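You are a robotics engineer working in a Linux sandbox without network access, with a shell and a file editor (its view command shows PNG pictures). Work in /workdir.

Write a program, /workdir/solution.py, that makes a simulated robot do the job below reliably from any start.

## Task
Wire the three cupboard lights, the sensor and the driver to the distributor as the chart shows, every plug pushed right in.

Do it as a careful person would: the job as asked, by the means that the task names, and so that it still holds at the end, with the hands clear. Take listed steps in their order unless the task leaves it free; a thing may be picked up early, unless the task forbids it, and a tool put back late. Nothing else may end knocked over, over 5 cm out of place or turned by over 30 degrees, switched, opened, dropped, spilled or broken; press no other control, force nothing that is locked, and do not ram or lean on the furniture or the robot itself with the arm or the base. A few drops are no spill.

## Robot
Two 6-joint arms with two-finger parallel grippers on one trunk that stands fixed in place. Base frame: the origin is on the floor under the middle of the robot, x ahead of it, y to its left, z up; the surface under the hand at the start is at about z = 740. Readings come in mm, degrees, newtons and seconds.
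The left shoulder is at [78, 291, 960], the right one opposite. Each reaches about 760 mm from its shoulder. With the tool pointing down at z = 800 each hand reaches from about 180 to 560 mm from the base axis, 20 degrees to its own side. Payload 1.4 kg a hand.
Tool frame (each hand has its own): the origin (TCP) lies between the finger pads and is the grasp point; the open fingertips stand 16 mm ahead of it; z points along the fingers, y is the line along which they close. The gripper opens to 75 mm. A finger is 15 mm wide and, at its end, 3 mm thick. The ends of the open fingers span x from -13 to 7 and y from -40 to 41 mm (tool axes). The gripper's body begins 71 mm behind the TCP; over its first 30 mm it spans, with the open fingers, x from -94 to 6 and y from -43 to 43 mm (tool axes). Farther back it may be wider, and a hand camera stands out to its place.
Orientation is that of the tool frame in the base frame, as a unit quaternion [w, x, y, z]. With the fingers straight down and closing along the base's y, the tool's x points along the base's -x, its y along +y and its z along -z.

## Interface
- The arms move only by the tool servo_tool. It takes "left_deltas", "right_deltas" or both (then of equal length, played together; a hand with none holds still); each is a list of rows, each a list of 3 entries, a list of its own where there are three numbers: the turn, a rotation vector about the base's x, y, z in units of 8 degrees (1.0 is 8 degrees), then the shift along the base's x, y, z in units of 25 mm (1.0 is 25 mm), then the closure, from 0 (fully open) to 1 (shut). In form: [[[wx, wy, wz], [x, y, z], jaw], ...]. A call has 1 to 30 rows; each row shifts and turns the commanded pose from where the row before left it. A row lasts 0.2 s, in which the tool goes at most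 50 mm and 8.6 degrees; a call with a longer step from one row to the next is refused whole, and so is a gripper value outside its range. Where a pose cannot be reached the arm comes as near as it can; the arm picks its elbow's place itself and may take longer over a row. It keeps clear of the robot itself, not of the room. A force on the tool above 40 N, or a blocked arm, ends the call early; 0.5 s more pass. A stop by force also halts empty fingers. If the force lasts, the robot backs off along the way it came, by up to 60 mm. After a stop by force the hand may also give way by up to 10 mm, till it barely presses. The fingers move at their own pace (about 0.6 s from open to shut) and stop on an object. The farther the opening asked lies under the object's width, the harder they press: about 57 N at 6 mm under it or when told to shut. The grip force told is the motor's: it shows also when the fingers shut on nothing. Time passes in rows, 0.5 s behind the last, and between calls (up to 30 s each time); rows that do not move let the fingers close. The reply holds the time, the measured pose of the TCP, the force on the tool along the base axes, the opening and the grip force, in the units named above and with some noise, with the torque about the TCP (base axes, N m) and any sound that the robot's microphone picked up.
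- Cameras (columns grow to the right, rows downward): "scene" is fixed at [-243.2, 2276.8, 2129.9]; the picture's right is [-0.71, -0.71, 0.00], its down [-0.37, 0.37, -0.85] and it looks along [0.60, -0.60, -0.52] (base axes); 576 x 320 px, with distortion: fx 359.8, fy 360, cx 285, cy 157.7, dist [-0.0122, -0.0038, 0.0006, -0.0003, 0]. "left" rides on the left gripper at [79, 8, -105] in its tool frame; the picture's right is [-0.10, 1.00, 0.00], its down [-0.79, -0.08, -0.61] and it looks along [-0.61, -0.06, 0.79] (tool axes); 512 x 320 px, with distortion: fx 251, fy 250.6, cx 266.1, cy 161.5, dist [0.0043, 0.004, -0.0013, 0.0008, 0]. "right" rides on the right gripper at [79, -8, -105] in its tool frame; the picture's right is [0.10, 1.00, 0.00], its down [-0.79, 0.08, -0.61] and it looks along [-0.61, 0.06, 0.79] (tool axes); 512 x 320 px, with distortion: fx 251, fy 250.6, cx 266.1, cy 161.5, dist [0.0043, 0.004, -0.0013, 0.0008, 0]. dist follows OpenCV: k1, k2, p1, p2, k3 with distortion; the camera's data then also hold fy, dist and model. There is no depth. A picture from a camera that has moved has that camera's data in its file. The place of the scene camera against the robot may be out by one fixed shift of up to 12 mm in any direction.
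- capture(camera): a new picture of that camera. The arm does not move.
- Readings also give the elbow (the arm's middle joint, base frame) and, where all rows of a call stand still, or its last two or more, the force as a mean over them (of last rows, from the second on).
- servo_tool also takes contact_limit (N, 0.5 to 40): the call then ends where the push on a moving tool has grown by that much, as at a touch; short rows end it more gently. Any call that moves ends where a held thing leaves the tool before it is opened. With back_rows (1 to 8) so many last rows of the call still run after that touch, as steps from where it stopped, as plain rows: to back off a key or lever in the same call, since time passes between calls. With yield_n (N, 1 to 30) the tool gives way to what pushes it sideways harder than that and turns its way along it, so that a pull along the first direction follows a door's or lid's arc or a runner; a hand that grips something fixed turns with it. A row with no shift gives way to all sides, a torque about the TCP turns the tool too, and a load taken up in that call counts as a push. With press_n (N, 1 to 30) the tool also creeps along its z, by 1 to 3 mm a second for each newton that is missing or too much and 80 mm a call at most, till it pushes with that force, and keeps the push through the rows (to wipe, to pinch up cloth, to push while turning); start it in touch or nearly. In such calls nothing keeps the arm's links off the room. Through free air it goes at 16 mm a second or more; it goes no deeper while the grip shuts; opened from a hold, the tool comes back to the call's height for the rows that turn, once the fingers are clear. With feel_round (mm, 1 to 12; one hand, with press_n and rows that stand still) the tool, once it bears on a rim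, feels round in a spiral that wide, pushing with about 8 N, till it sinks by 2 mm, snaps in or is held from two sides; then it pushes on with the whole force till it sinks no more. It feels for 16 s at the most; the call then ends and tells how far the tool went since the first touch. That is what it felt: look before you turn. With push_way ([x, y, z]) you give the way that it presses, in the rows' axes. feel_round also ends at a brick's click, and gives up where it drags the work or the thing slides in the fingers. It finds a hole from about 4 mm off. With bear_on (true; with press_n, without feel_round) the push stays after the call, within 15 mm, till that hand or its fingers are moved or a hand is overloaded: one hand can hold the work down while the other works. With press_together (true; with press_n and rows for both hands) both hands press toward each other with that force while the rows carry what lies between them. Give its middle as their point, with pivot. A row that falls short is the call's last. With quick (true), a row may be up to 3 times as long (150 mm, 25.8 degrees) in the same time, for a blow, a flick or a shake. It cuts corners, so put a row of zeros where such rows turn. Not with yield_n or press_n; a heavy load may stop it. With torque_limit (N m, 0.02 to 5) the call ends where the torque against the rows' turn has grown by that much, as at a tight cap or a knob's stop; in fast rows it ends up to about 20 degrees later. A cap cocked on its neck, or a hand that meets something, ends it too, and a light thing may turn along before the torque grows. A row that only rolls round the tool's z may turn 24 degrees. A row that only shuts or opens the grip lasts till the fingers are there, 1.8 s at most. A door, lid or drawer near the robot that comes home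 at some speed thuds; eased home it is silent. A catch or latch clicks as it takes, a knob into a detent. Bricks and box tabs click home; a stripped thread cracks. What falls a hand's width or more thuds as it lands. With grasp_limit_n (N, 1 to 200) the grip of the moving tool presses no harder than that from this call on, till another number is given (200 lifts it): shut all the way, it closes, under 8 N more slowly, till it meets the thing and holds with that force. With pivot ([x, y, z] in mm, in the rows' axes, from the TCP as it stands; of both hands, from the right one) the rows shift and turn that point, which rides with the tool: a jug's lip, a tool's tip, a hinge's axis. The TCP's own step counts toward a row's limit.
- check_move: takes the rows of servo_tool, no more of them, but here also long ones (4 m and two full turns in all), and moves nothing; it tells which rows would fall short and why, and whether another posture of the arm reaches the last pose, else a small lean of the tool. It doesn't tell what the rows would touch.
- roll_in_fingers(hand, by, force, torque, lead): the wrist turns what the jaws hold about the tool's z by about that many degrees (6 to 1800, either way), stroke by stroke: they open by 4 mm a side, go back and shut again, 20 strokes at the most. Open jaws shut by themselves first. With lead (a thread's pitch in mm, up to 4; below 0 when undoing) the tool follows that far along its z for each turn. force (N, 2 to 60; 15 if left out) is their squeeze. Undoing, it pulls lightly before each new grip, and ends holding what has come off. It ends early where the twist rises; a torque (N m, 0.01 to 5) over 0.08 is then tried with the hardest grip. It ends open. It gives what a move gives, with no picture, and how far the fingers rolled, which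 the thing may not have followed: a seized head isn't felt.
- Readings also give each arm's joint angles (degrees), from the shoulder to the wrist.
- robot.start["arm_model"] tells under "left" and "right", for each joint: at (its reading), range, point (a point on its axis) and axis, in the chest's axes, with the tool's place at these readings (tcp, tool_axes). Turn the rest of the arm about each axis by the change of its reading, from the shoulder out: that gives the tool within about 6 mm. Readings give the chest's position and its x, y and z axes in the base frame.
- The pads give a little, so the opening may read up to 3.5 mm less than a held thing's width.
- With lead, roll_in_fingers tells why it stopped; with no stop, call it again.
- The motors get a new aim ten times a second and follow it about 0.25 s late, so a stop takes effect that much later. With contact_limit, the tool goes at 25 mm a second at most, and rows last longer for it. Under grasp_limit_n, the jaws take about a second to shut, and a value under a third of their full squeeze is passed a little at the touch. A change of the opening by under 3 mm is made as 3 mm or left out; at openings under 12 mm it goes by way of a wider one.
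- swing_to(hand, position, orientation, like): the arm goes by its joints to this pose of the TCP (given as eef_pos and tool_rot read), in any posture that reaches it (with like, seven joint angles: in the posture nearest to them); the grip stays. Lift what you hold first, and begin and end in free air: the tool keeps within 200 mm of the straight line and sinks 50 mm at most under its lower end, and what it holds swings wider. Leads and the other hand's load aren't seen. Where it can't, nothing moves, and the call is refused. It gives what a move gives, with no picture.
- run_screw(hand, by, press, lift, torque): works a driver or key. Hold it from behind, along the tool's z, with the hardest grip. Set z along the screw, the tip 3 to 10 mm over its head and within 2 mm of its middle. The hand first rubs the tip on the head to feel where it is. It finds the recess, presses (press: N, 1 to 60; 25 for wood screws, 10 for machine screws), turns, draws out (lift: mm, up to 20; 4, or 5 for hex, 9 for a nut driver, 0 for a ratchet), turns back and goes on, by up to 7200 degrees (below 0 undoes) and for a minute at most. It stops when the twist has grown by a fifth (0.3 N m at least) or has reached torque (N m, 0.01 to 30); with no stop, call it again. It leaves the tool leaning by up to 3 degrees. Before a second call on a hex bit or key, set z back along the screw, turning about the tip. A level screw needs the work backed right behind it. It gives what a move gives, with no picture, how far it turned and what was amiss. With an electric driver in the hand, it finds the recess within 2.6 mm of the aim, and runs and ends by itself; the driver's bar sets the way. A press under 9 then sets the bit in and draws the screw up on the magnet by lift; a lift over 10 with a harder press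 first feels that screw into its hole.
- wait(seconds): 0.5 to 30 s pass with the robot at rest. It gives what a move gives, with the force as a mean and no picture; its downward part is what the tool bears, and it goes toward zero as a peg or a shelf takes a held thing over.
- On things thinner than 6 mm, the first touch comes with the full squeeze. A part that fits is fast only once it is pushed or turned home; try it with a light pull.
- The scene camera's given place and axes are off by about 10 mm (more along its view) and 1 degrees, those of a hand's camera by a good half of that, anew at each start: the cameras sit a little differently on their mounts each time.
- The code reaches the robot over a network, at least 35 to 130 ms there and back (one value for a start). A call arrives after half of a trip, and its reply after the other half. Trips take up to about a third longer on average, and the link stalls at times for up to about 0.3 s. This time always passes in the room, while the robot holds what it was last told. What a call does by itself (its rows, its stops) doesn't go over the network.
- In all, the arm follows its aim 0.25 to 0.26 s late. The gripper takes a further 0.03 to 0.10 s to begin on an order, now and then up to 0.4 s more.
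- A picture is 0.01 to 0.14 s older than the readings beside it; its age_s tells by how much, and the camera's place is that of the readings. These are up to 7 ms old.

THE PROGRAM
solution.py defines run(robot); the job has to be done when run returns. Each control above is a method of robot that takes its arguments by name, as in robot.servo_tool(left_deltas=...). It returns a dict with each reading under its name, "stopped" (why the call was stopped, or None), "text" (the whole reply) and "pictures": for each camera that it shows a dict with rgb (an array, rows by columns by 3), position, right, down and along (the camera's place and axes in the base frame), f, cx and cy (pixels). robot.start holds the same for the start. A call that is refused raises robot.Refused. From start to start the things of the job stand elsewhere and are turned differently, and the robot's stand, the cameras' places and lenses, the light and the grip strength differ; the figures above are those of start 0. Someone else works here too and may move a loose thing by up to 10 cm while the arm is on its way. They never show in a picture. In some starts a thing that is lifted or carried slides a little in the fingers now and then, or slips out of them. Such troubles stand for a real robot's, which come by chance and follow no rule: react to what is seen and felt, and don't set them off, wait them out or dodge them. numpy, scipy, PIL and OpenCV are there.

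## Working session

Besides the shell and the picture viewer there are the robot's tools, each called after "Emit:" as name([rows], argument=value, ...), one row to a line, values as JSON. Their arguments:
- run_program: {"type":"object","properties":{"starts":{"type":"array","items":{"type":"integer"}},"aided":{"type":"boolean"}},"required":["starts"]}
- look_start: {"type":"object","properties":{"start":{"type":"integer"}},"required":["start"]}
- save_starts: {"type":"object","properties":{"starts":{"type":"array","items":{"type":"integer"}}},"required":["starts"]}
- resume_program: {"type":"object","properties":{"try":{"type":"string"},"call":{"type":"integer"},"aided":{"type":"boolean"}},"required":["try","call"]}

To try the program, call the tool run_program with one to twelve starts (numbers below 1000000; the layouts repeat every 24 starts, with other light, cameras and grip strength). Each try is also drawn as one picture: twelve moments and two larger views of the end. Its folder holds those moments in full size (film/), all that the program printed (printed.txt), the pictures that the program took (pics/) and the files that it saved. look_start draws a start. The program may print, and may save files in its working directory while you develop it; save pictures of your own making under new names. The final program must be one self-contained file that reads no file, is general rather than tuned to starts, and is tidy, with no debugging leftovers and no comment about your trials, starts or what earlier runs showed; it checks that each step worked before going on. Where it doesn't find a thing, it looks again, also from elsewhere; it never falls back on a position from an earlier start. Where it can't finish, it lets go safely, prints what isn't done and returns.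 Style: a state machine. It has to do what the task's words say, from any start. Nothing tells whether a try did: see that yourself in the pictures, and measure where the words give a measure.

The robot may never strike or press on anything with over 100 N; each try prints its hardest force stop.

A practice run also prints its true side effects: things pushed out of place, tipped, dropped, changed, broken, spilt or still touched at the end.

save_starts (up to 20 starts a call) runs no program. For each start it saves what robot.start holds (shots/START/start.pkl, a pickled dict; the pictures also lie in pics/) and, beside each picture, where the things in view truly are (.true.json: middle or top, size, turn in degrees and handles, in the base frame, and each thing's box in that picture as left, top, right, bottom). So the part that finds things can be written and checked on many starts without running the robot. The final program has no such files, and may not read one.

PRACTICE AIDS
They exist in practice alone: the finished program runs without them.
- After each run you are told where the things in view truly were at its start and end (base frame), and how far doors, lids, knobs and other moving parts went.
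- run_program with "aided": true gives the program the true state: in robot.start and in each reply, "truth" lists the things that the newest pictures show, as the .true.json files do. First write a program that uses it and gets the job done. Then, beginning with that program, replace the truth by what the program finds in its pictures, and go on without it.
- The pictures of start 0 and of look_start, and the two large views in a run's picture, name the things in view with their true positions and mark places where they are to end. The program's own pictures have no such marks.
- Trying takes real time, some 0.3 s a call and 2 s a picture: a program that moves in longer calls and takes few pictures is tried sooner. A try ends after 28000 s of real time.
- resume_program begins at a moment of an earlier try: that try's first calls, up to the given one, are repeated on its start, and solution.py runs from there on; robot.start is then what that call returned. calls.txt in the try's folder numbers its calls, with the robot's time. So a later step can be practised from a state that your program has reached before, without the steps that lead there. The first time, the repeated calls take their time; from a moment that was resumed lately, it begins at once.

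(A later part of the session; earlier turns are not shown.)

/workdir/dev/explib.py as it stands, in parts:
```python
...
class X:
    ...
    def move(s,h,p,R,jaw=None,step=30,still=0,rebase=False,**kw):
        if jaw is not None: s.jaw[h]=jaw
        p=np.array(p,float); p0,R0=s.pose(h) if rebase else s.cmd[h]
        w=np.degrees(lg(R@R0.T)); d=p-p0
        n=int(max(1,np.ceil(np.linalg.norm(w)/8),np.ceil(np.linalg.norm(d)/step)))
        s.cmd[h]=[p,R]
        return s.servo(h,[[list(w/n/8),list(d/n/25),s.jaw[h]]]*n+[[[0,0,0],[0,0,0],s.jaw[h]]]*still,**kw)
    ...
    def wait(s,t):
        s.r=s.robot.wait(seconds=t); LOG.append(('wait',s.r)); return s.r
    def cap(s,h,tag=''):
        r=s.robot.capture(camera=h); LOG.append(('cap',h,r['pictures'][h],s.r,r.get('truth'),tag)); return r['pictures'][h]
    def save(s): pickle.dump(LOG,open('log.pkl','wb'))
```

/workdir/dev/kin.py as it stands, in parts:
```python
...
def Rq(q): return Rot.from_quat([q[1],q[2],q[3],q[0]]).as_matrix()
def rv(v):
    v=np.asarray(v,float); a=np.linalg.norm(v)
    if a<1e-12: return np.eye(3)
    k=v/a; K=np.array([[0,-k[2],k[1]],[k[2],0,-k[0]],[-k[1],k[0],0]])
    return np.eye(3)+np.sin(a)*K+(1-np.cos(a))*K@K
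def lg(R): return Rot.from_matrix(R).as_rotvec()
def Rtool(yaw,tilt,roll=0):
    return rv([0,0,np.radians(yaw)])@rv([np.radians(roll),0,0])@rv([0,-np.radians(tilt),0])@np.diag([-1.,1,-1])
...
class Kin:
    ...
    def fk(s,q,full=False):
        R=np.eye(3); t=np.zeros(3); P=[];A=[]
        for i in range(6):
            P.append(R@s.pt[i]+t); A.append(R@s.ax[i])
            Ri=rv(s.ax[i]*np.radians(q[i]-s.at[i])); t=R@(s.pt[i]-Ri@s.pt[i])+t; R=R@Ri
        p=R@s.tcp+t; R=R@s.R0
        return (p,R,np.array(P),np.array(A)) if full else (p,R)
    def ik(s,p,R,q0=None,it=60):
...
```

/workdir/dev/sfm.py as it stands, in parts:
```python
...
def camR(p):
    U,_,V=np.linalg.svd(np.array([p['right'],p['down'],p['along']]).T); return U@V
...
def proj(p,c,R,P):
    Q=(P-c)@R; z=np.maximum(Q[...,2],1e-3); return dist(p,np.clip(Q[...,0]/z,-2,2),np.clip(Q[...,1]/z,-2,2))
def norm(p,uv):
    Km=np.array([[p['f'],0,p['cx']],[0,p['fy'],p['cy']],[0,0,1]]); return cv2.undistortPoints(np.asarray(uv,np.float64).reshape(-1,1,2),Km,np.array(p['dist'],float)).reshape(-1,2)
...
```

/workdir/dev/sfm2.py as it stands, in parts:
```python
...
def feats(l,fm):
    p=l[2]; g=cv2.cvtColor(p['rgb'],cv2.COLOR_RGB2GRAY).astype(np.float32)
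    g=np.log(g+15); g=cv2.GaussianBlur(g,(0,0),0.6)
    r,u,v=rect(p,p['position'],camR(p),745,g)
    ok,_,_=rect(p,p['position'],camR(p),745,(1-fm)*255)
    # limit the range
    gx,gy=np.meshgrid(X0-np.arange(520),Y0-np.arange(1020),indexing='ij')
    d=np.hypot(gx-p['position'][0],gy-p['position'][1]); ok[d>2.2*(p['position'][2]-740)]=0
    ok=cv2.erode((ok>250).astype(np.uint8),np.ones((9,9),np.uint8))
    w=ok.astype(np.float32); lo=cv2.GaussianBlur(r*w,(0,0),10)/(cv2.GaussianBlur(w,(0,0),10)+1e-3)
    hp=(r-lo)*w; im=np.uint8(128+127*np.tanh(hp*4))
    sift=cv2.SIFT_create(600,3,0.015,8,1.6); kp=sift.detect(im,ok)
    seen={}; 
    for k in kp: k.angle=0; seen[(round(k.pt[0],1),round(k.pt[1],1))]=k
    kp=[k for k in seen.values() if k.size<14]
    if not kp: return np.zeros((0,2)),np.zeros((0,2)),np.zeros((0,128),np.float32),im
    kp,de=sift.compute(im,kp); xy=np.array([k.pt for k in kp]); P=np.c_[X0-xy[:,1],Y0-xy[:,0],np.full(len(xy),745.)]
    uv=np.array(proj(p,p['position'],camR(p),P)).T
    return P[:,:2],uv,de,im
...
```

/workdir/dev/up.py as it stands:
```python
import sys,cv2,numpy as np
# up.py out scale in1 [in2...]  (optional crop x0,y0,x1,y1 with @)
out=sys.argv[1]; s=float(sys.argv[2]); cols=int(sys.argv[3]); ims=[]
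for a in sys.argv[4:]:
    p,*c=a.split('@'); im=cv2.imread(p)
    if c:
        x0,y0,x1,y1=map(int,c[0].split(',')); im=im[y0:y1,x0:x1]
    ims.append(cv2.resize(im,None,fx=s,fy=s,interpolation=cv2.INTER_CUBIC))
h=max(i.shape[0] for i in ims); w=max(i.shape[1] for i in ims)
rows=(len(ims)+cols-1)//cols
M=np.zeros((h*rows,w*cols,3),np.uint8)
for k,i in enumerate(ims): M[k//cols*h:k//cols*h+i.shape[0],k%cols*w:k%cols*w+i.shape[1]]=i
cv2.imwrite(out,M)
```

View /workdir/view/a.png

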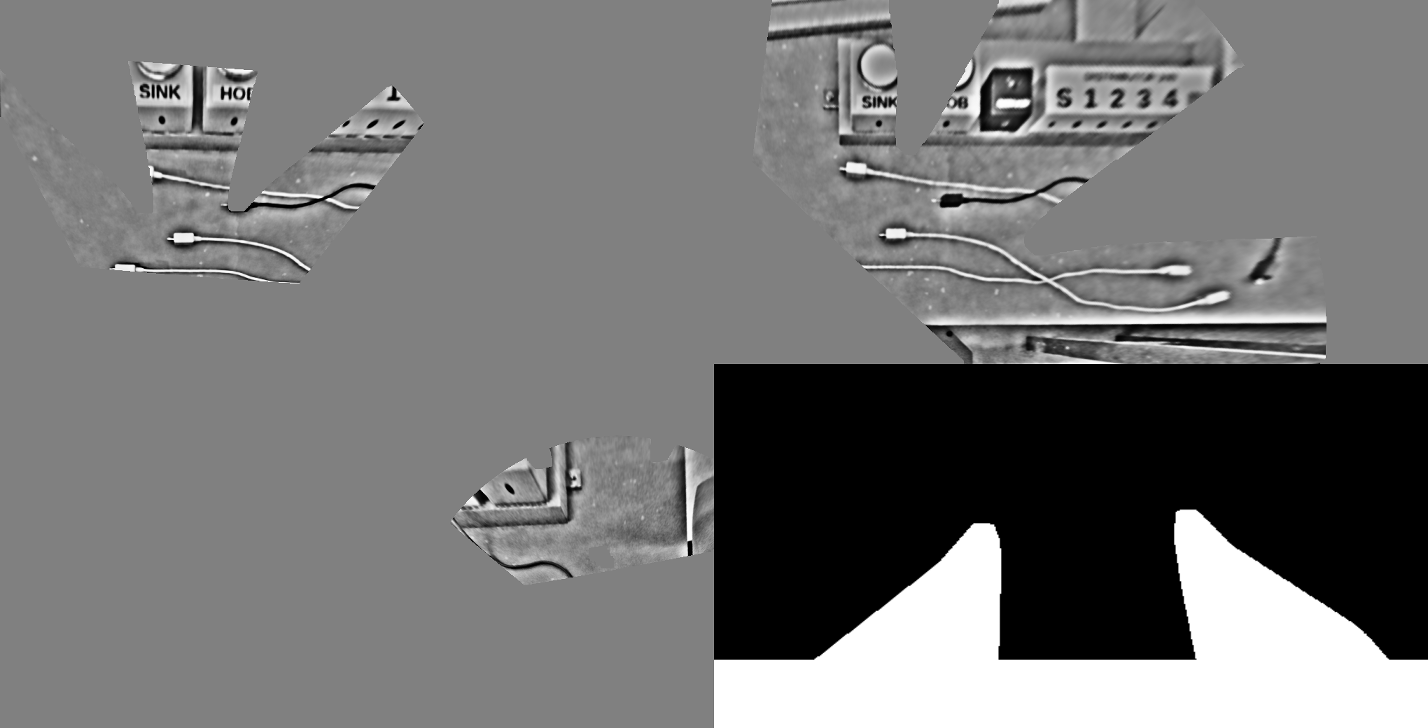

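```bash
cd /workdir; cat > dev/sfm3.py <<'E'
import sys; sys.path.insert(0,'dev')
from sfm import *
import scipy.sparse as sp, scipy.sparse.linalg as spl
from scipy.sparse.csgraph import connected_components
L=pickle.load(open(sys.argv[1],'rb')); C=[l for l in L if l[0]=='cap' and l[5]=='']
F,M=pickle.load(open(sys.argv[2],'rb'))
off=np.cumsum([0]+[len(f[0]) for f in F]); a=np.concatenate([off[m[0]]+m[2] for m in M]); b=np.concatenate([off[m[1]]+m[3] for m in M])
n,lab=connected_components(sp.coo_matrix((np.ones(len(a)),(a,b)),shape=(off[-1],)*2),directed=False)
img=np.repeat(np.arange(len(F)),np.diff(off)); cnt=np.bincount(lab)
keep=cnt[lab]>=3
ci=img[keep]; _,pi=np.unique(lab[keep],return_inverse=True)
xy=np.concatenate([norm(C[i][2],F[i][1]) for i in range(len(F))])[keep]; P0=np.concatenate([f[0] for f in F])[keep]
NP=pi.max()+1; P=np.c_[np.bincount(pi,P0[:,0])/np.bincount(pi),np.bincount(pi,P0[:,1])/np.bincount(pi),np.full(NP,745.)]
c0=np.array([l[2]['position'] for l in C]); R0=np.array([camR(l[2]) for l in C]); c=c0.copy(); R=R0.copy(); N=len(C)
print(NP,len(ci))
def skew(v):
    Z=np.zeros(v.shape[:-1]+(3,3)); Z[...,0,1]=-v[...,2];Z[...,0,2]=v[...,1];Z[...,1,0]=v[...,2];Z[...,1,2]=-v[...,0];Z[...,2,0]=-v[...,1];Z[...,2,1]=v[...,0]; return Z
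for it in range(30):
    D=P[pi]-c[ci]; Q=np.einsum('nji,nj->ni',R[ci],D); r=(Q[:,:2]/Q[:,2:]-xy)*251
    A=np.zeros((len(r),2,3)); A[:,0,0]=A[:,1,1]=251/Q[:,2]; A[:,:,2]=-251*Q[:,:2]/Q[:,2:]**2
    JP=A@R[ci].transpose(0,2,1); JC=np.concatenate([-JP,JP@skew(D)],2)
    e=np.linalg.norm(r,axis=1); sc=max(0.6,10*0.7**it); w=np.sqrt(1/(1+(e/sc)**2))/0.5
    rows=np.arange(2*len(r)).reshape(-1,2,1)
    Jm=sp.coo_matrix((np.concatenate([JC,JP],2).ravel()*np.repeat(w,18),(np.repeat(rows,9,2).ravel(),np.concatenate([np.repeat((6*ci[:,None]+np.arange(6))[:,None],2,1),np.repeat((6*N+3*pi[:,None]+np.arange(3))[:,None],2,1)],2).ravel())),shape=(2*len(r),6*N+3*NP)).tocsr()
    pw=np.r_[np.tile([1/30]*3+[1/0.2]*3,N),np.tile([1e-4,1e-4,1/60 if it>5 else 1/5],NP)]**2
    pr=np.r_[np.c_[c-c0,[lg(R[i]@R0[i].T) for i in range(N)]].ravel(),np.c_[np.zeros((NP,2)),P[:,2]-745].ravel()]
    H=(Jm.T@Jm+sp.diags(pw)).tocsc(); g=Jm.T@(r*w[:,None]).ravel()+pw*pr
    d=-spl.spsolve(H,g); dc=d[:6*N].reshape(N,6); c+=dc[:,:3]; R=np.array([rv(dc[i,3:])@R[i] for i in range(N)]); P+=d[6*N:].reshape(-1,3)
print('median px',np.median(e),(e>2).mean())
ng=np.bincount(ci[e<1.5],minlength=N); tl=np.bincount(pi[e<1.5],minlength=NP)
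# per-camera covariance with the points held
Hc=np.array([H[6*i:6*i+6,6*i:6*i+6].toarray() for i in range(N)])
pickle.dump(dict(c=c,R=R,P=P,ng=ng,tl=tl,Hc=Hc,ci=ci,pi=pi,xy=xy,e=e),open(sys.argv[3],'wb'))
print(ng)
E
time python3 dev/sfm3.py runs/005_start1/log.pkl dev/m1.pkl dev/b1.pkl
(python3 dev/sfm2.py runs/005_start0/log.pkl dev/m0.pkl; python3 dev/sfm3.py runs/005_start0/log.pkl dev/m0.pkl dev/b0.pkl; python3 dev/sfm2.py runs/005_start27/log.pkl dev/m27.pkl; python3 dev/sfm3.py runs/005_start27/log.pkl dev/m27.pkl dev/b27.pkl) | grep median
cat > dev/sfm4.py <<'E'
import sys; sys.path.insert(0,'dev')
from sfm import *
from scipy.optimize import least_squares
def load(s):
    L=pickle.load(open(f'runs/005_start{s}/log.pkl','rb')); C=[l for l in L if l[0]=='cap' and l[5]=='']; B=pickle.load(open(f'dev/b{s}.pkl','rb'))
    # gauge from the true boxes of the plugs
    obs=[(i,np.array(t['centre'],float)+[0,0,.5],np.array(t['box'],float)) for i,l in enumerate(C) if B['ng'][i]>25 for t in l[4] if 'plug' in t['name'] and 'box' in t and min(t['box'][:2])>0 and t['box'][2]<512]
    def ap(x,c,R): G=rv(x[3:6]); return (c-[400,50,745])@G.T*(1+x[6])+[400,50,745]+x[:3],G@R
    def f(x):
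        r=[]
        for i,P,b in obs:
            c,R=ap(x,B['c'][i],B['R'][i]); r+=list(np.array(proj(C[i][2],c,R,P))-(b[:2]+b[2:])/2-x[7:9])
        return np.array(r)
    o=least_squares(f,np.zeros(9),loss='soft_l1',x_scale=[1,1,1,.01,.01,.01,.01,1,1]); print('gauge',o.x,np.median(np.abs(o.fun)),len(obs))
    B['c'],B['R']=ap(o.x,B['c'],B['R']); B['P']=ap(o.x,B['P'],np.eye(3))[0]
    return L,C,B
if __name__=='__main__':
    L,C,B=load(int(sys.argv[1]))
    z=B['P'][B['tl']>=5,2]; print(np.histogram(z,np.arange(734,800,2))[0])
    for i,l in enumerate(C):
        if B['ng'][i]<40 or i%2: continue
        h=l[1]; Rt=Rq(l[3][h+'_tool_rot']); pt=np.array(l[3][h+'_eef_pos']); E=B['R'][i]@camR(l[2]).T
        tcp=B['c'][i]+E@(pt-l[2]['position'])
        print(h[0],np.array(l[3][h+'_joint angles'])[J].round(0),'base',(tcp-pt).round(1),np.degrees(lg(E)).round(1),'tool',(Rt.T@(tcp-pt)).round(1),np.degrees(Rt.T@lg(E)).round(1))
E
python3 dev/sfm4.py 1
```

```text
946 6545
median px 0.2795072147436637 0.09977081741787625
[ 46  72  87  14  84  84  52  39 110  69  56  32  76 150  91 133  83  26 130  18  91 132 118  60  36  96  11  57  93  82  54  58  74  40  29  41 122  93  51  17  92  28   0  71  77  56  92  84  67
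  63   2   0   0  63  11   3  94  83 110  37  55  92   0  22   8  20 124  74  28 117   8  43 104  44  80 117  95  14  59  59  39  27 103  79  51  77  93  97 100  23]
median px 0.2414600090481581 0.06162211146352515
median px 0.2630823828195945 0.07449513836948392
gauge [0. 0. 0. 0. 0. 0. 0. 0. 0.] nan 0
[28 19 32 17 10  5  6  1  0  1  0  0  1  0  7 93 79 26  0  0  0  0  0  0  0  0  0  0  0  0  0  0]
l [ -9.  21. 117.  31.  90.  -0.] base [-16.2  -1.9 -12.6] [-0.9  6.3  0.3] tool [18.4  0.7  9.3] [-0.1  6.4 -0.3]
l [ 26.   9.  95.  46. 100.  16.] base [  4.    3.1 -22.3] [1.2 7.1 0.1] tool [ 8.8  3.5 20.8] [-0.2  7.2  0.1]
l [ 34.  16.  80.  75. 115.  71.] base [  2.2   5.  -16.3] [1.4 6.9 0.7] tool [ 2.9  2.6 16.8] [-5.1  4.5  1.7]
l [ 37.   7. 125.  28.  86.  -9.] base [ -8.4   3.3 -11.8] [1.4 6.5 0.4] tool [11.7 -3.8  8.3] [ 3.4  5.5 -1.7]
l [  4.  -3. 135.  37.  90.   0.] base [-12.7  -1.9  -6.5] [-0.4  6.4  0.1] tool [13.6 -2.6  4. ] [ 0.7  6.4 -0.3]
l [52. 56. 59. 58. 98. 48.] base [ -5.5   9.6 -19.7] [2.1 6.2 0.6] tool [ 9.9  9.2 18.1] [-1.8  6.4 -0.2]
l [ 20.  25. 101.  38.  84. -21.] base [-10.1   1.  -19.8] [0.5 6.8 0.1] tool [13.9 -5.9 16.4] [ 3.9  5.5 -1.4]
l [ 39.   1. 112.  34.  83. -10.] base [  0.2  -0.3 -17. ] [ 1.8  6.4 -0.1] tool [ 9.1 -0.1 14.4] [ 3.2  5.5 -2.1]
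l [19. 33. 94. 44. 94. 24.] base [-12.4   3.6 -18.4] [0.5 7.1 0.3] tool [14.8  5.  16.2] [-1.3  7.  -0.2]
l [-10.  13.  96.  78.  91. -10.] base [-3.3 -4.1 -5.4] [-1.1  5.9  0.6] tool [ 2.5 -4.1  5.8] [ 1.3  5.9 -0.5]
l [ 44.  28. 108.  38.  96.  46.] base [ -9.6   7.9 -11.6] [1.6 6.7 0.5] tool [11.   8.3  9.9] [-1.9  6.7 -0.3]
l [ 45.  20. 109.  43. 102.  51.] base [ -7.7   6.  -11.9] [1.8 6.9 0.3] tool [9.7 6.8 9.8] [-2.6  6.6  0.5]
l [ -8.   3. 130.  37.  89.  -3.] base [-12.8  -3.5  -8. ] [-0.9  6.3  0.2] tool [14.4 -2.4  5.3] [ 0.3  6.3 -0.3]
l [29. 47. 71. 52. 93. 19.] base [-10.4   5.  -23.8] [0.9 6.9 0.1] tool [15.3  3.1 21.4] [ 0.4  7.  -0.2]
l [ 23.  20. 120.  35. 100.  60.] base [-15.9   4.3 -12. ] [0.6 6.9 0.3] tool [12.1 13.   9.9] [-4.7  5.1  0.7]
l [16. 12. 87. 77. 91. 12.] base [ -0.8  -1.3 -10.6] [0.2 6.7 0.3] tool [ 1.3 -1.4 10.6] [ 0.2  6.7 -0.3]
l [ 29.  26. 109.  29.  97.  21.] base [-12.7   4.7 -18.2] [1.1 7.  0.2] tool [18.1  2.8 13.3] [-0.2  7.1  0. ]
l [ 58.  28.  88.  50. 113.  58.] base [  1.1   7.9 -16.4] [2.5 6.4 0.4] tool [ 6.   7.9 15.3] [-2.7  6.3  0.9]
l [ 13.   7. 124.  37.  92.  12.] base [-11.4   2.2 -10.8] [0.1 6.8 0.4] tool [13.5  2.2  8. ] [-0.1  6.8 -0.5]
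r [ 22.   6. 119.  57.  97. -75.] base [-5.9 -8.2 -7.6] [ 0.3  3.9 -1.3] tool [6.4 6.8 8.5] [-4.  -0.8  0.8]
r [ 44.   9. 122.  32. 104.  41.] base [-5.9 -3.3 -5.1] [ 0.1  4.5 -1.4] tool [ 7.4 -3.2  2.5] [0.3 4.5 1.4]
r [ 44.   6. 102.  66.  82. -52.] base [ -3.3 -10.   -3.4] [-0.2  4.3 -1.4] tool [10.   4.5  1.6] [-4.  -0.4  2.2]
r [ 23.  -0. 121.  53.  81. -56.] base [-7.1 -7.1 -5. ] [-0.1  4.5 -1.5] tool [9.  5.8 3.2] [-4.   0.9  2.3]
r [-26.  -9. 110.  72.  60. -76.] base [ 2.3 -3.9 -7.8] [ 0.8  5.1 -1. ] tool [ 5.4 -4.2  5.8] [-3.4  2.5  3.2]
r [ 15.  15. 105.  51.  92.  11.] base [ -2.5  -2.2 -10.8] [-0.   4.7 -1.4] tool [ 4.3 -2.1 10.2] [-0.1  4.7  1.5]
r [ 31.   6. 117.  43.  86. -16.] base [-6.5 -4.7 -7. ] [-0.2  4.5 -1.6] tool [9.5 1.6 4.6] [-2.7  3.2  2.3]
r [15. 36. 90. 47. 92. 16.] base [ -7.8   0.3 -17.3] [-0.3  4.3 -1.2] tool [10.   0.2 16.2] [0.5 4.3 1.1]
r [46. 41. 82. 52. 95. 46.] base [-9.1 -2.7 -9.2] [-0.5  4.2 -1.3] tool [10.2 -2.8  7.9] [0.7 4.2 1.3]
r [46. 51. 64. 46. 91.  0.] base [-13.5  -3.5 -14.6] [-0.4  4.6 -1.7] tool [16.1  7.3  9.8] [-2.3  3.5  2.5]
r [47. 58. 55. 65. 92. 41.] base [-12.7  -0.5 -10.8] [-0.7  4.3 -1. ] tool [13.3  0.7 10. ] [0.3 4.3 1. ]
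r [  8.  25. 110.  42.  91.  16.] base [ -7.   -0.5 -11.7] [-0.1  4.7 -1. ] tool [ 7.7 -1.5 11.2] [0.8 4.7 1. ]
r [36. 24. 94. 56. 96. 40.] base [-4.9 -1.2 -8.9] [-0.6  4.4 -1.2] tool [ 6.  -1.4  8.2] [1.  4.4 1. ]
r [ 48.  24. 103.  33. 106.  36.] base [-9.5 -0.6 -9.1] [ 0.2  4.6 -1.1] tool [12.4  0.8  4.2] [-0.3  4.5  1.4]
real	0m13.912s
user	0m13.463s
sys	0m0.585s
numpy/_core/fromnumeric.py:3860: RuntimeWarning: Mean of empty slice.
  return _methods._mean(a, axis=axis, dtype=dtype,
numpy/_core/_methods.py:144: RuntimeWarning: invalid value encountered in scalar divide
  ret = ret.dtype.type(ret / rcount)
```

```bash
cd /workdir; cat > dev/sfm5.py <<'E'
import sys; sys.path.insert(0,'dev')
from sfm import *
from scipy.optimize import least_squares
def load(s):
    L=pickle.load(open(f'runs/005_start{s}/log.pkl','rb')); B=pickle.load(open(f'dev/b{s}.pkl','rb'))
    S=L[0][1]; K={h:Kin(S,h) for h in('left','right')}; D=[]; last=None
    for l in L:
        if l[0]=='move': last=l
        if l[0]=='cap' and l[5]=='':
            h=l[1]; Rt=Rq(l[3][h+'_tool_rot']); pt=np.array(l[3][h+'_eef_pos']); q,_=K[h].ik(pt,Rt,np.array(l[3][h+'_joint angles'])[J]); qc,_=K[h].ik(*last[3],q)
            D.append(dict(h=h,q=q,lag=qc-q,c=l[2]['position'],R=camR(l[2]),fk=K[h].fk(q,True),pic=l[2]))
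    P=B['P'][B['tl']>=4]; P=P[(P[:,0]<450)&(P[:,0]>250)]
    o=least_squares(lambda x:P[:,2]-x[0]-x[1]*(P[:,0]-400)-x[2]*P[:,1],[735,0,0],loss='cauchy',f_scale=.5); print('plane',o.x*[1,57.3,57.3],(np.abs(o.fun)<1).mean(),len(P))
    n=np.array([-o.x[1],-o.x[2],1]); n/=np.linalg.norm(n); G=rv(np.cross(n,[0,0,1]))
    B['c']=(B['c']-[400,0,o.x[0]])@G.T+[400,0,740]; B['P']=(B['P']-[400,0,o.x[0]])@G.T+[400,0,740]; B['R']=G@B['R']
    for i,d in enumerate(D): d.update(ct=B['c'][i],Rt=B['R'][i],ng=B['ng'][i],Hc=B['Hc'][i])
    return K,D,B
def torq(d,ms):
    p,R,P,A=d['fk']; g=np.array([0,0,-1.])
    com=[(1,(P[1]+P[2])/2,ms[0]),(2,(P[2]+P[3])/2,ms[1]),(3,P[3],ms[2]),(5,p+R@np.array([ms[3],0,ms[4]]),1.)]
    return np.array([sum(m*A[j]@np.cross(c-P[j],g) for k,c,m in com if k>=j) for j in range(6)])/300
def pred(d,K,x,ms):
    dq=x[:6]+x[6:12]*torq(d,ms)+x[18:24]*np.tanh(d['lag']*4)
    p0,R0=d['fk'][:2]; p,R=K.fk(d['q']+dq)
    ct=R0.T@(d['c']-p0)+x[12:15]; Rc=rv(np.radians(x[15:18]))@R0.T@d['R']
    return p+R@ct,R@Rc
if __name__=='__main__':
  for s in (1,0,27):
    K,D,B=load(s); D=[d for d in D if d['ng']>=40]
    for d in D: 
        Cv=np.linalg.inv(d['Hc'])+np.diag([.5**2]*3+[np.radians(.1)**2]*3); d['W']=np.linalg.cholesky(np.linalg.inv(Cv)).T
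    def res(x,raw=False):
        r=[];G=rv([0,0,np.radians(x[50])]); ms=np.array([1,1,.5,-40,-130])+x[52:57]*[1,1,.5,30,50]
        for d in D:
            c,R=pred(d,K[d['h']],x[:24] if d['h']=='left' else x[24:48],ms)
            ct=G@(d['ct']-[400,0,740])*(1+x[51]/100)+[400+x[48],x[49],740]
            e=np.r_[c-ct,lg(R@(G@d['Rt']).T)]; r.append(e*[1,1,1,57.3,57.3,57.3] if raw else d['W']@e)
        if raw: return np.array(r)
        return np.r_[np.ravel(r),x[:48]/np.tile([2]*6+[3]*6+[6]*3+[.6]*3+[.3]*6,2),x[52:57]]
    o=least_squares(res,np.zeros(57),loss='soft_l1',max_nfev=25); x=o.x; r=res(x,True)
    print('start',s,'gauge',x[48:52],'mass',np.array([1,1,.5,-40,-130])+x[52:57]*[1,1,.5,30,50])
    for k,h in enumerate(('left','right')):
        y=x[24*k:24*k+24]; m=np.array([d['h']==h for d in D])
        print(h,'off',y[:6],'comp',y[6:12],'\n    cam',y[12:18],'back',y[18:24],'\n    rms',np.sqrt((r[m]**2).mean(0)),'med',np.median(np.abs(r[m]),0))
E
time python3 dev/sfm5.py
```

```text
plane [727.83  -4.67   0.32] 0.5155038759689923 258
start 1 gauge [11.71  5.62 -0.11 -0.54] mass [   1.19    0.75    0.25  -10.27 -112.26]
left off [-1.04 -0.92  0.33  1.61 -0.84 -0.63] comp [-0.    0.43  0.31  1.06  4.12 -0.08] 
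    cam [-0.52  0.97  6.23  0.01 -0.1   0.05] back [-0.18 -0.1  -0.03 -0.05  0.   -0.05] 
    rms [0.82 0.84 0.96 0.19 0.17 0.1 ] med [0.45 0.53 0.56 0.13 0.13 0.05]
right off [ 0.55 -1.07  0.58 -0.08  0.4   1.34] comp [-0.    0.29  0.18  1.89 -0.39  0.18] 
    cam [ 0.42  5.35  1.83  0.39 -0.19  0.56] back [-0.18 -0.05  0.03  0.01 -0.05 -0.06] 
    rms [0.94 0.76 0.73 0.18 0.21 0.11] med [0.48 0.59 0.4  0.13 0.11 0.06]
plane [728.49  -3.35  -0.01] 0.5388888888888889 180
start 0 gauge [ 5.31 -7.27 -0.79 -0.08] mass [   1.01    0.9     0.44  -14.87 -112.66]
left off [ 0.57 -0.52  0.16  2.31 -0.45  1.06] comp [ 0.    0.35 -0.25  2.37  6.26  0.07] 
    cam [-3.97 -0.34  3.51 -0.21  0.21 -0.07] back [-0.17 -0.12  0.04  0.   -0.05 -0.04] 
    rms [1.14 0.79 1.14 0.23 0.24 0.1 ] med [0.59 0.58 0.84 0.11 0.13 0.07]
right off [-0.48 -0.47  0.29  3.9   1.97  0.76] comp [ 0.    0.22 -0.12  2.96  1.26 -0.02] 
    cam [ 2.03  0.18  2.16 -0.31 -0.18  0.04] back [-0.18 -0.07  0.04  0.01 -0.07 -0.02] 
    rms [1.03 1.01 0.91 0.27 0.18 0.15] med [0.8  0.5  0.52 0.14 0.14 0.11]
plane [726.2   -5.39   0.07] 0.4895833333333333 192
start 27 gauge [17.65  0.04 -0.16  0.56] mass [  0.52   0.14   0.38 -33.04 -87.13]
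left off [-0.5  -0.66  0.3  -0.9  -1.3  -1.41] comp [ 0.    0.36 -0.29  1.46  2.4  -0.04] 
    cam [ 2.18 -4.99 -7.75 -0.2   0.27  0.23] back [-0.19 -0.02  0.02  0.03 -0.04 -0.02] 
    rms [0.63 0.64 0.71 0.16 0.14 0.08] med [0.36 0.51 0.4  0.11 0.09 0.04]
right off [ 0.6  -0.71  0.12 -1.28  2.06 -0.45] comp [ 0.    0.31  0.11  1.29 -0.55  0.03] 
    cam [ 7.64  5.03  1.69 -0.05 -0.48 -0.54] back [-0.21 -0.05  0.04  0.01 -0.08 -0.04] 
    rms [0.76 1.15 0.93 0.26 0.21 0.15] med [0.53 0.49 0.49 0.14 0.1  0.07]
real	1m41.280s
user	1m48.192s
sys	0m0.108s
```

```bash
cd /workdir
cat > dev/exp3.py <<'E'
def run(robot):
    x=X(robot)
    x.move('right',[330,-200,860],Rtool(0,0))
    x.move('left',[330,150,960],Rtool(-45,20))
    x.move('left',[330,-20,870],Rtool(-90,45)); x.wait(.5); x.cap('left')
    x.move('right',[330,-200,860],Rtool(0,0),jaw=1,still=3); x.cap('left');x.cap('right')
    x.move('right',[330,-200,860],Rtool(-90,0),jaw=0.8,still=3); x.cap('left');x.cap('right')
    x.move('right',[330,-200,860],Rtool(-90,0),jaw=0,still=3); x.cap('left');x.cap('right')
    x.save()
E
cat dev/kin.py dev/explib.py dev/exp3.py > solution.py
```

```text
(no output)
```

Emit:
run_program(starts=[4])

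```text
start 4: the program ran to its end; ended at 14 s after 14 calls; force stops 0; side effects: none; picture: runs/006_start4/film.png
truly, at the start (base frame, mm): white lead middle [325.0, 50.0, 742.0]; white plug middle [318.0, 287.0, 746.0], turned -82.0 degrees; white plug middle [333.0, -186.0, 746.0], turned 81.0 degrees; white lead middle [455.0, 22.0, 742.0]; white plug middle [399.0, 251.0, 746.0], turned -91.0 degrees; white plug middle [507.0, -207.0, 746.0], turned 92.0 degrees; white lead middle [488.0, -18.0, 743.0]; white plug middle [511.0, 217.0, 746.0], turned -141.0 degrees; white plug middle [446.0, -249.0, 746.0], turned 157.0 degrees; black lead middle [484.0, -7.0, 744.0]; black plug middle [460.0, 141.0, 746.0], turned 20.0 degrees; black plug middle [453.0, -154.0, 746.0], turned 56.0 degrees; red lead middle [465.0, -236.0, 747.0]; red plug middle [367.0, -247.0, 746.0], turned 75.0 degrees
truly, at the end (base frame, mm): white lead middle [325.0, 50.0, 742.0]; white plug middle [333.0, -186.0, 746.0], turned 81.0 degrees; white lead middle [455.0, 22.0, 742.0]; white plug middle [507.0, -207.0, 746.0], turned 92.0 degrees; white lead middle [488.0, -18.0, 743.0]; white plug middle [446.0, -249.0, 746.0], turned 157.0 degrees; black lead middle [484.0, -7.0, 744.0]; black plug middle [453.0, -154.0, 746.0], turned 56.0 degrees; red lead middle [465.0, -236.0, 747.0]; red plug middle [367.0, -247.0, 746.0], turned 75.0 degrees; manifold leaflet middle [759.0, -210.0, 873.0], turned 90.0 degrees
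```

```bash
cd /workdir; R=$(ls -d runs/*_start4|tail -1); ls $R/pics/*.png; python3 dev/up.py view/a.png 1.6 2 $(ls $R/pics/*_left.png | tail -4)
```

```text
runs/006_start4/pics/000_left.png
runs/006_start4/pics/000_right.png
runs/006_start4/pics/000_scene.png
runs/006_start4/pics/006_left.png
runs/006_start4/pics/008_left.png
runs/006_start4/pics/009_right.png
runs/006_start4/pics/012_left.png
runs/006_start4/pics/013_right.png
runs/006_start4/pics/015_left.png
runs/006_start4/pics/016_right.png
```

View /workdir/view/a.png

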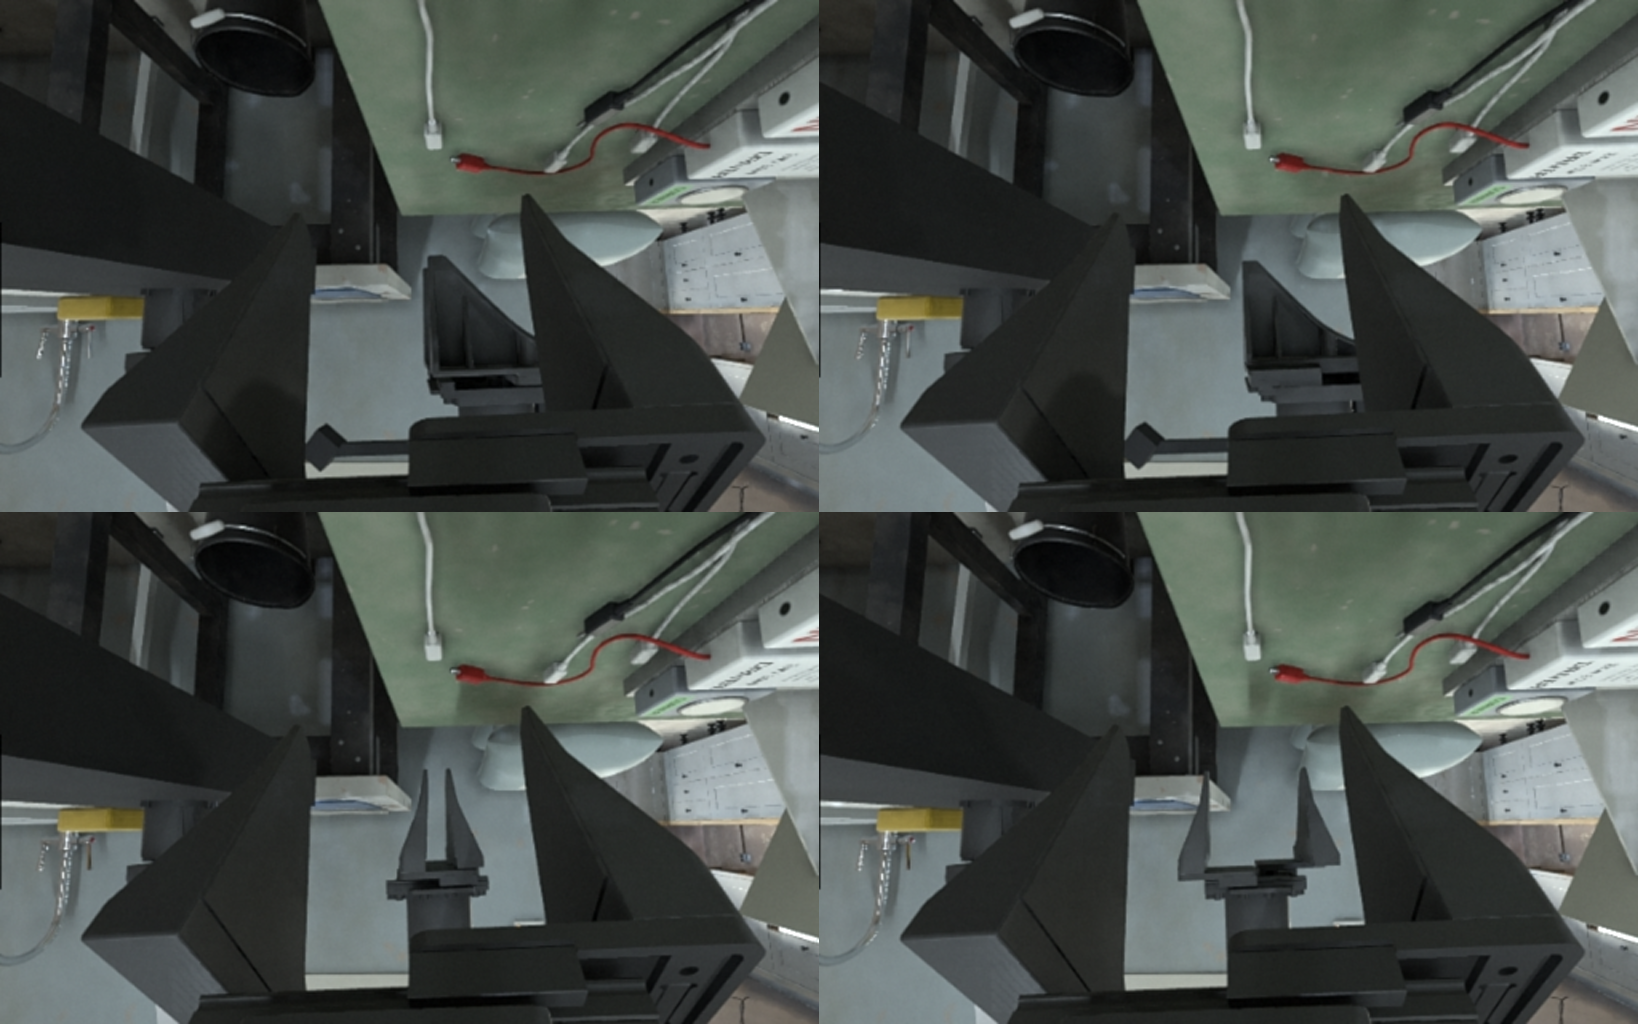

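```bash
cd /workdir; cat > dev/fing.py <<'E'
import sys; sys.path.insert(0,'dev')
from sfm import *
L=pickle.load(open('runs/006_start4/log.pkl','rb')); C=[l for l in L if l[0]=='cap' and l[1]=='left']
out=[]
for k,plane in ((1,'xz'),(2,'yz'),(3,'yz')):
    l=C[k]; p=l[2]; pt=np.array(l[3]['right_eef_pos']); Rt=Rq(l[3]['right_tool_rot']); s=5
    a,b=np.meshgrid(np.arange(-80*s,50*s)/s if plane=='xz' else np.arange(-65*s,65*s)/s,np.arange(-90*s,40*s)/s)
    T=np.dstack([a,a*0+3,b]) if plane=='xz' else np.dstack([a*0+6,a,b])
    u,v=proj(p,p['position'],camR(p),T@Rt.T+pt); im=cv2.remap(p['rgb'],u.astype('f4'),v.astype('f4'),cv2.INTER_CUBIC)
    im=np.clip(im*1.8,0,255).astype('u1')
    for g in range(0,130*s,10*s): im[g,::3]=(255,255,0); im[::3,g]=(255,255,0)
    out.append(im[:,:,::-1])
cv2.imwrite('view/a.png',np.hstack(out))
E
python3 dev/fing.py; R=runs/006_start4/pics;  python3 dev/up.py view/b.png 5 3 $R/009_right.png@220,100,320,200 $R/013_right.png@220,100,320,200 $R/015_left.png@140,110,240,210
```

```text
(no output)
```

View /workdir/view/a.png

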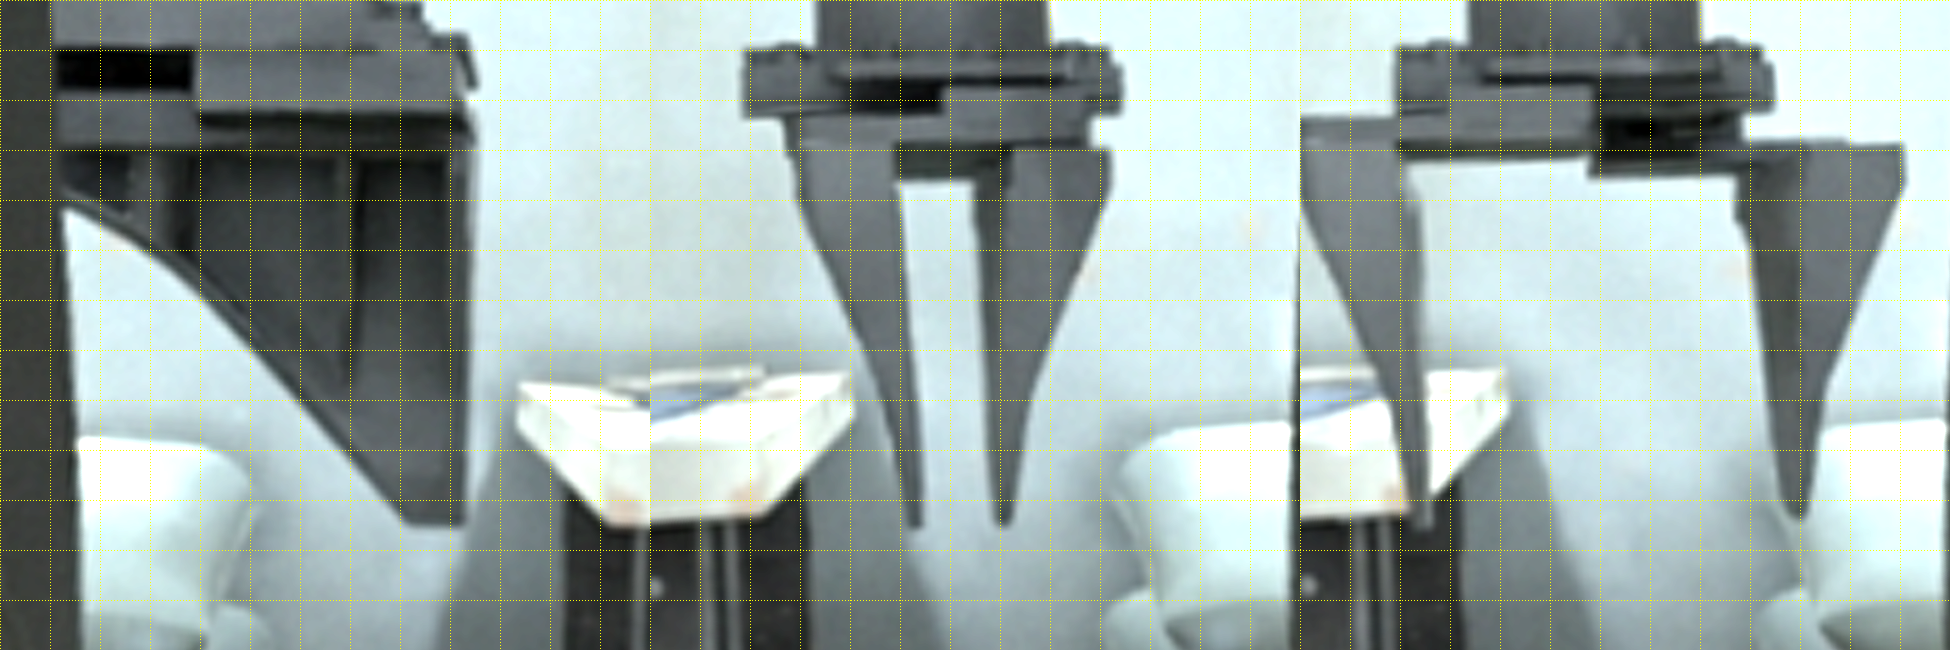

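View /workdir/view/b.png

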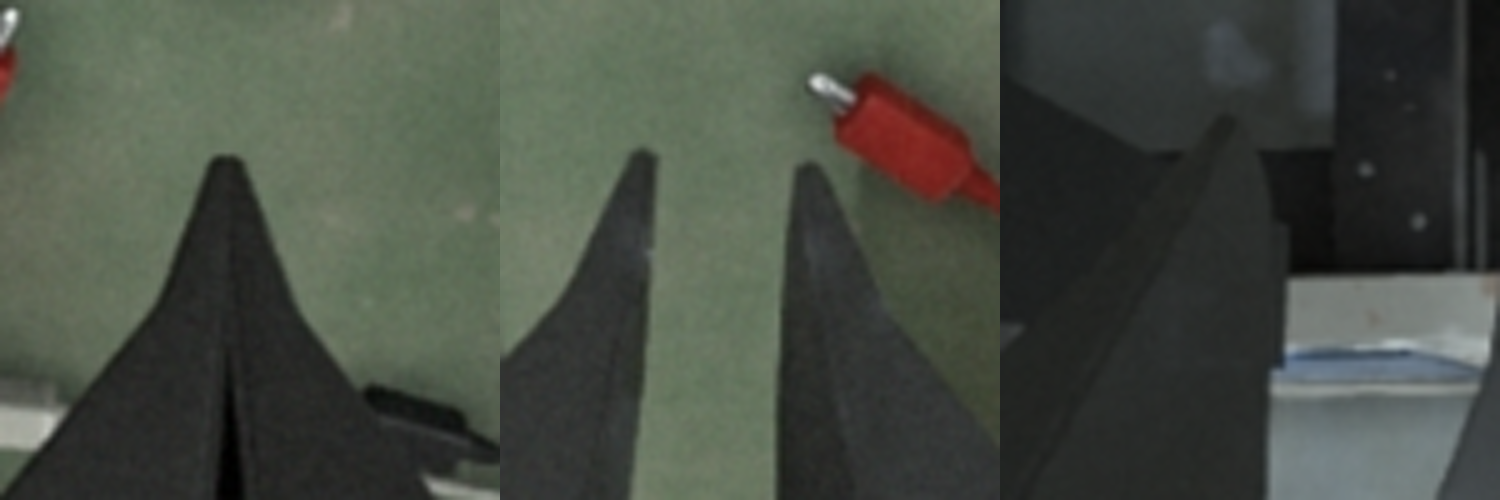

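```bash
cd /workdir
cat > dev/geo.py <<'E'
import sys; sys.path.insert(0,'dev')
from sfm5 import *
K,D,B=load(0)
G=rv([0,0,np.radians(-0.79)]); f=lambda P:(P-[400,0,740])@G.T*(1-.0008)+[405.31,-7.27,740]
D=[d for d in D if d['ng']>=40]
for d in D: d['ct']=f(d['ct']); d['Rt']=G@d['Rt']
P=f(B['P'][B['tl']>=5]); P=P[P[:,2]>765]
for y0 in range(360,-260,-40):
    m=(P[:,1]<y0)&(P[:,1]>y0-40); 
    if m.sum(): print(y0,m.sum(),np.median(P[m,2]).round(1),end=' | ')
def ortho(G3,D,sel):
    S=[]
    for d in D:
        if not sel(d): continue
        u,v=proj(d['pic'],d['ct'],d['Rt'],G3); im=cv2.remap(d['pic']['rgb'],u.astype('f4'),v.astype('f4'),cv2.INTER_CUBIC).astype('f4')
        bad=(u<3)|(u>508)|(v<2)|(v>250)|((v>110)&(np.abs(np.abs(u-268)-72-(v-120)*.4)<18+(v-120)*.5))
        im[bad]=np.nan; S.append(im)
    return np.nan_to_num(np.nanmedian(S,0)).astype('u1')
s=2.5
a,b=np.meshgrid(390-np.arange(660*s)/s,620-np.arange(170*s)/s)
top=ortho(np.dstack([b,a,a*0+float(sys.argv[1])]),D,lambda d:d['ct'][2]>900)
a,b=np.meshgrid(390-np.arange(660*s)/s,810-np.arange(80*s)/s)
fr=ortho(np.dstack([a*0+float(sys.argv[2]),a,b]),D,lambda d:d['ct'][2]<1000 and d['ct'][0]<380)
a,b=np.meshgrid(390-np.arange(660*s)/s,500-np.arange(120*s)/s)
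pl=ortho(np.dstack([b,a,a*0+746.5]),D,lambda d:d['ct'][2]>900)
im=np.vstack([top,fr,pl]); im=np.clip(im*1.3,0,255).astype('u1')
im[::4,::125]=(255,255,0); im[::25,::6]=(255,255,0)
cv2.imwrite('view/a.png',im[:,:,::-1])
E
python3 dev/geo.py 785 490 2>/dev/null
```

```text
plane [728.49  -3.35  -0.01] 0.5388888888888889 180
360 9 784.5 | 320 12 784.4 | 280 8 784.3 | 240 9 784.1 | 120 5 786.1 | 80 26 786.1 | 40 33 786.2 | 0 23 786.1 | -40 16 785.7 | -80 3 784.8 | -120 6 784.8 | -160 6 783.1 | -200 8 783.1 | 
```

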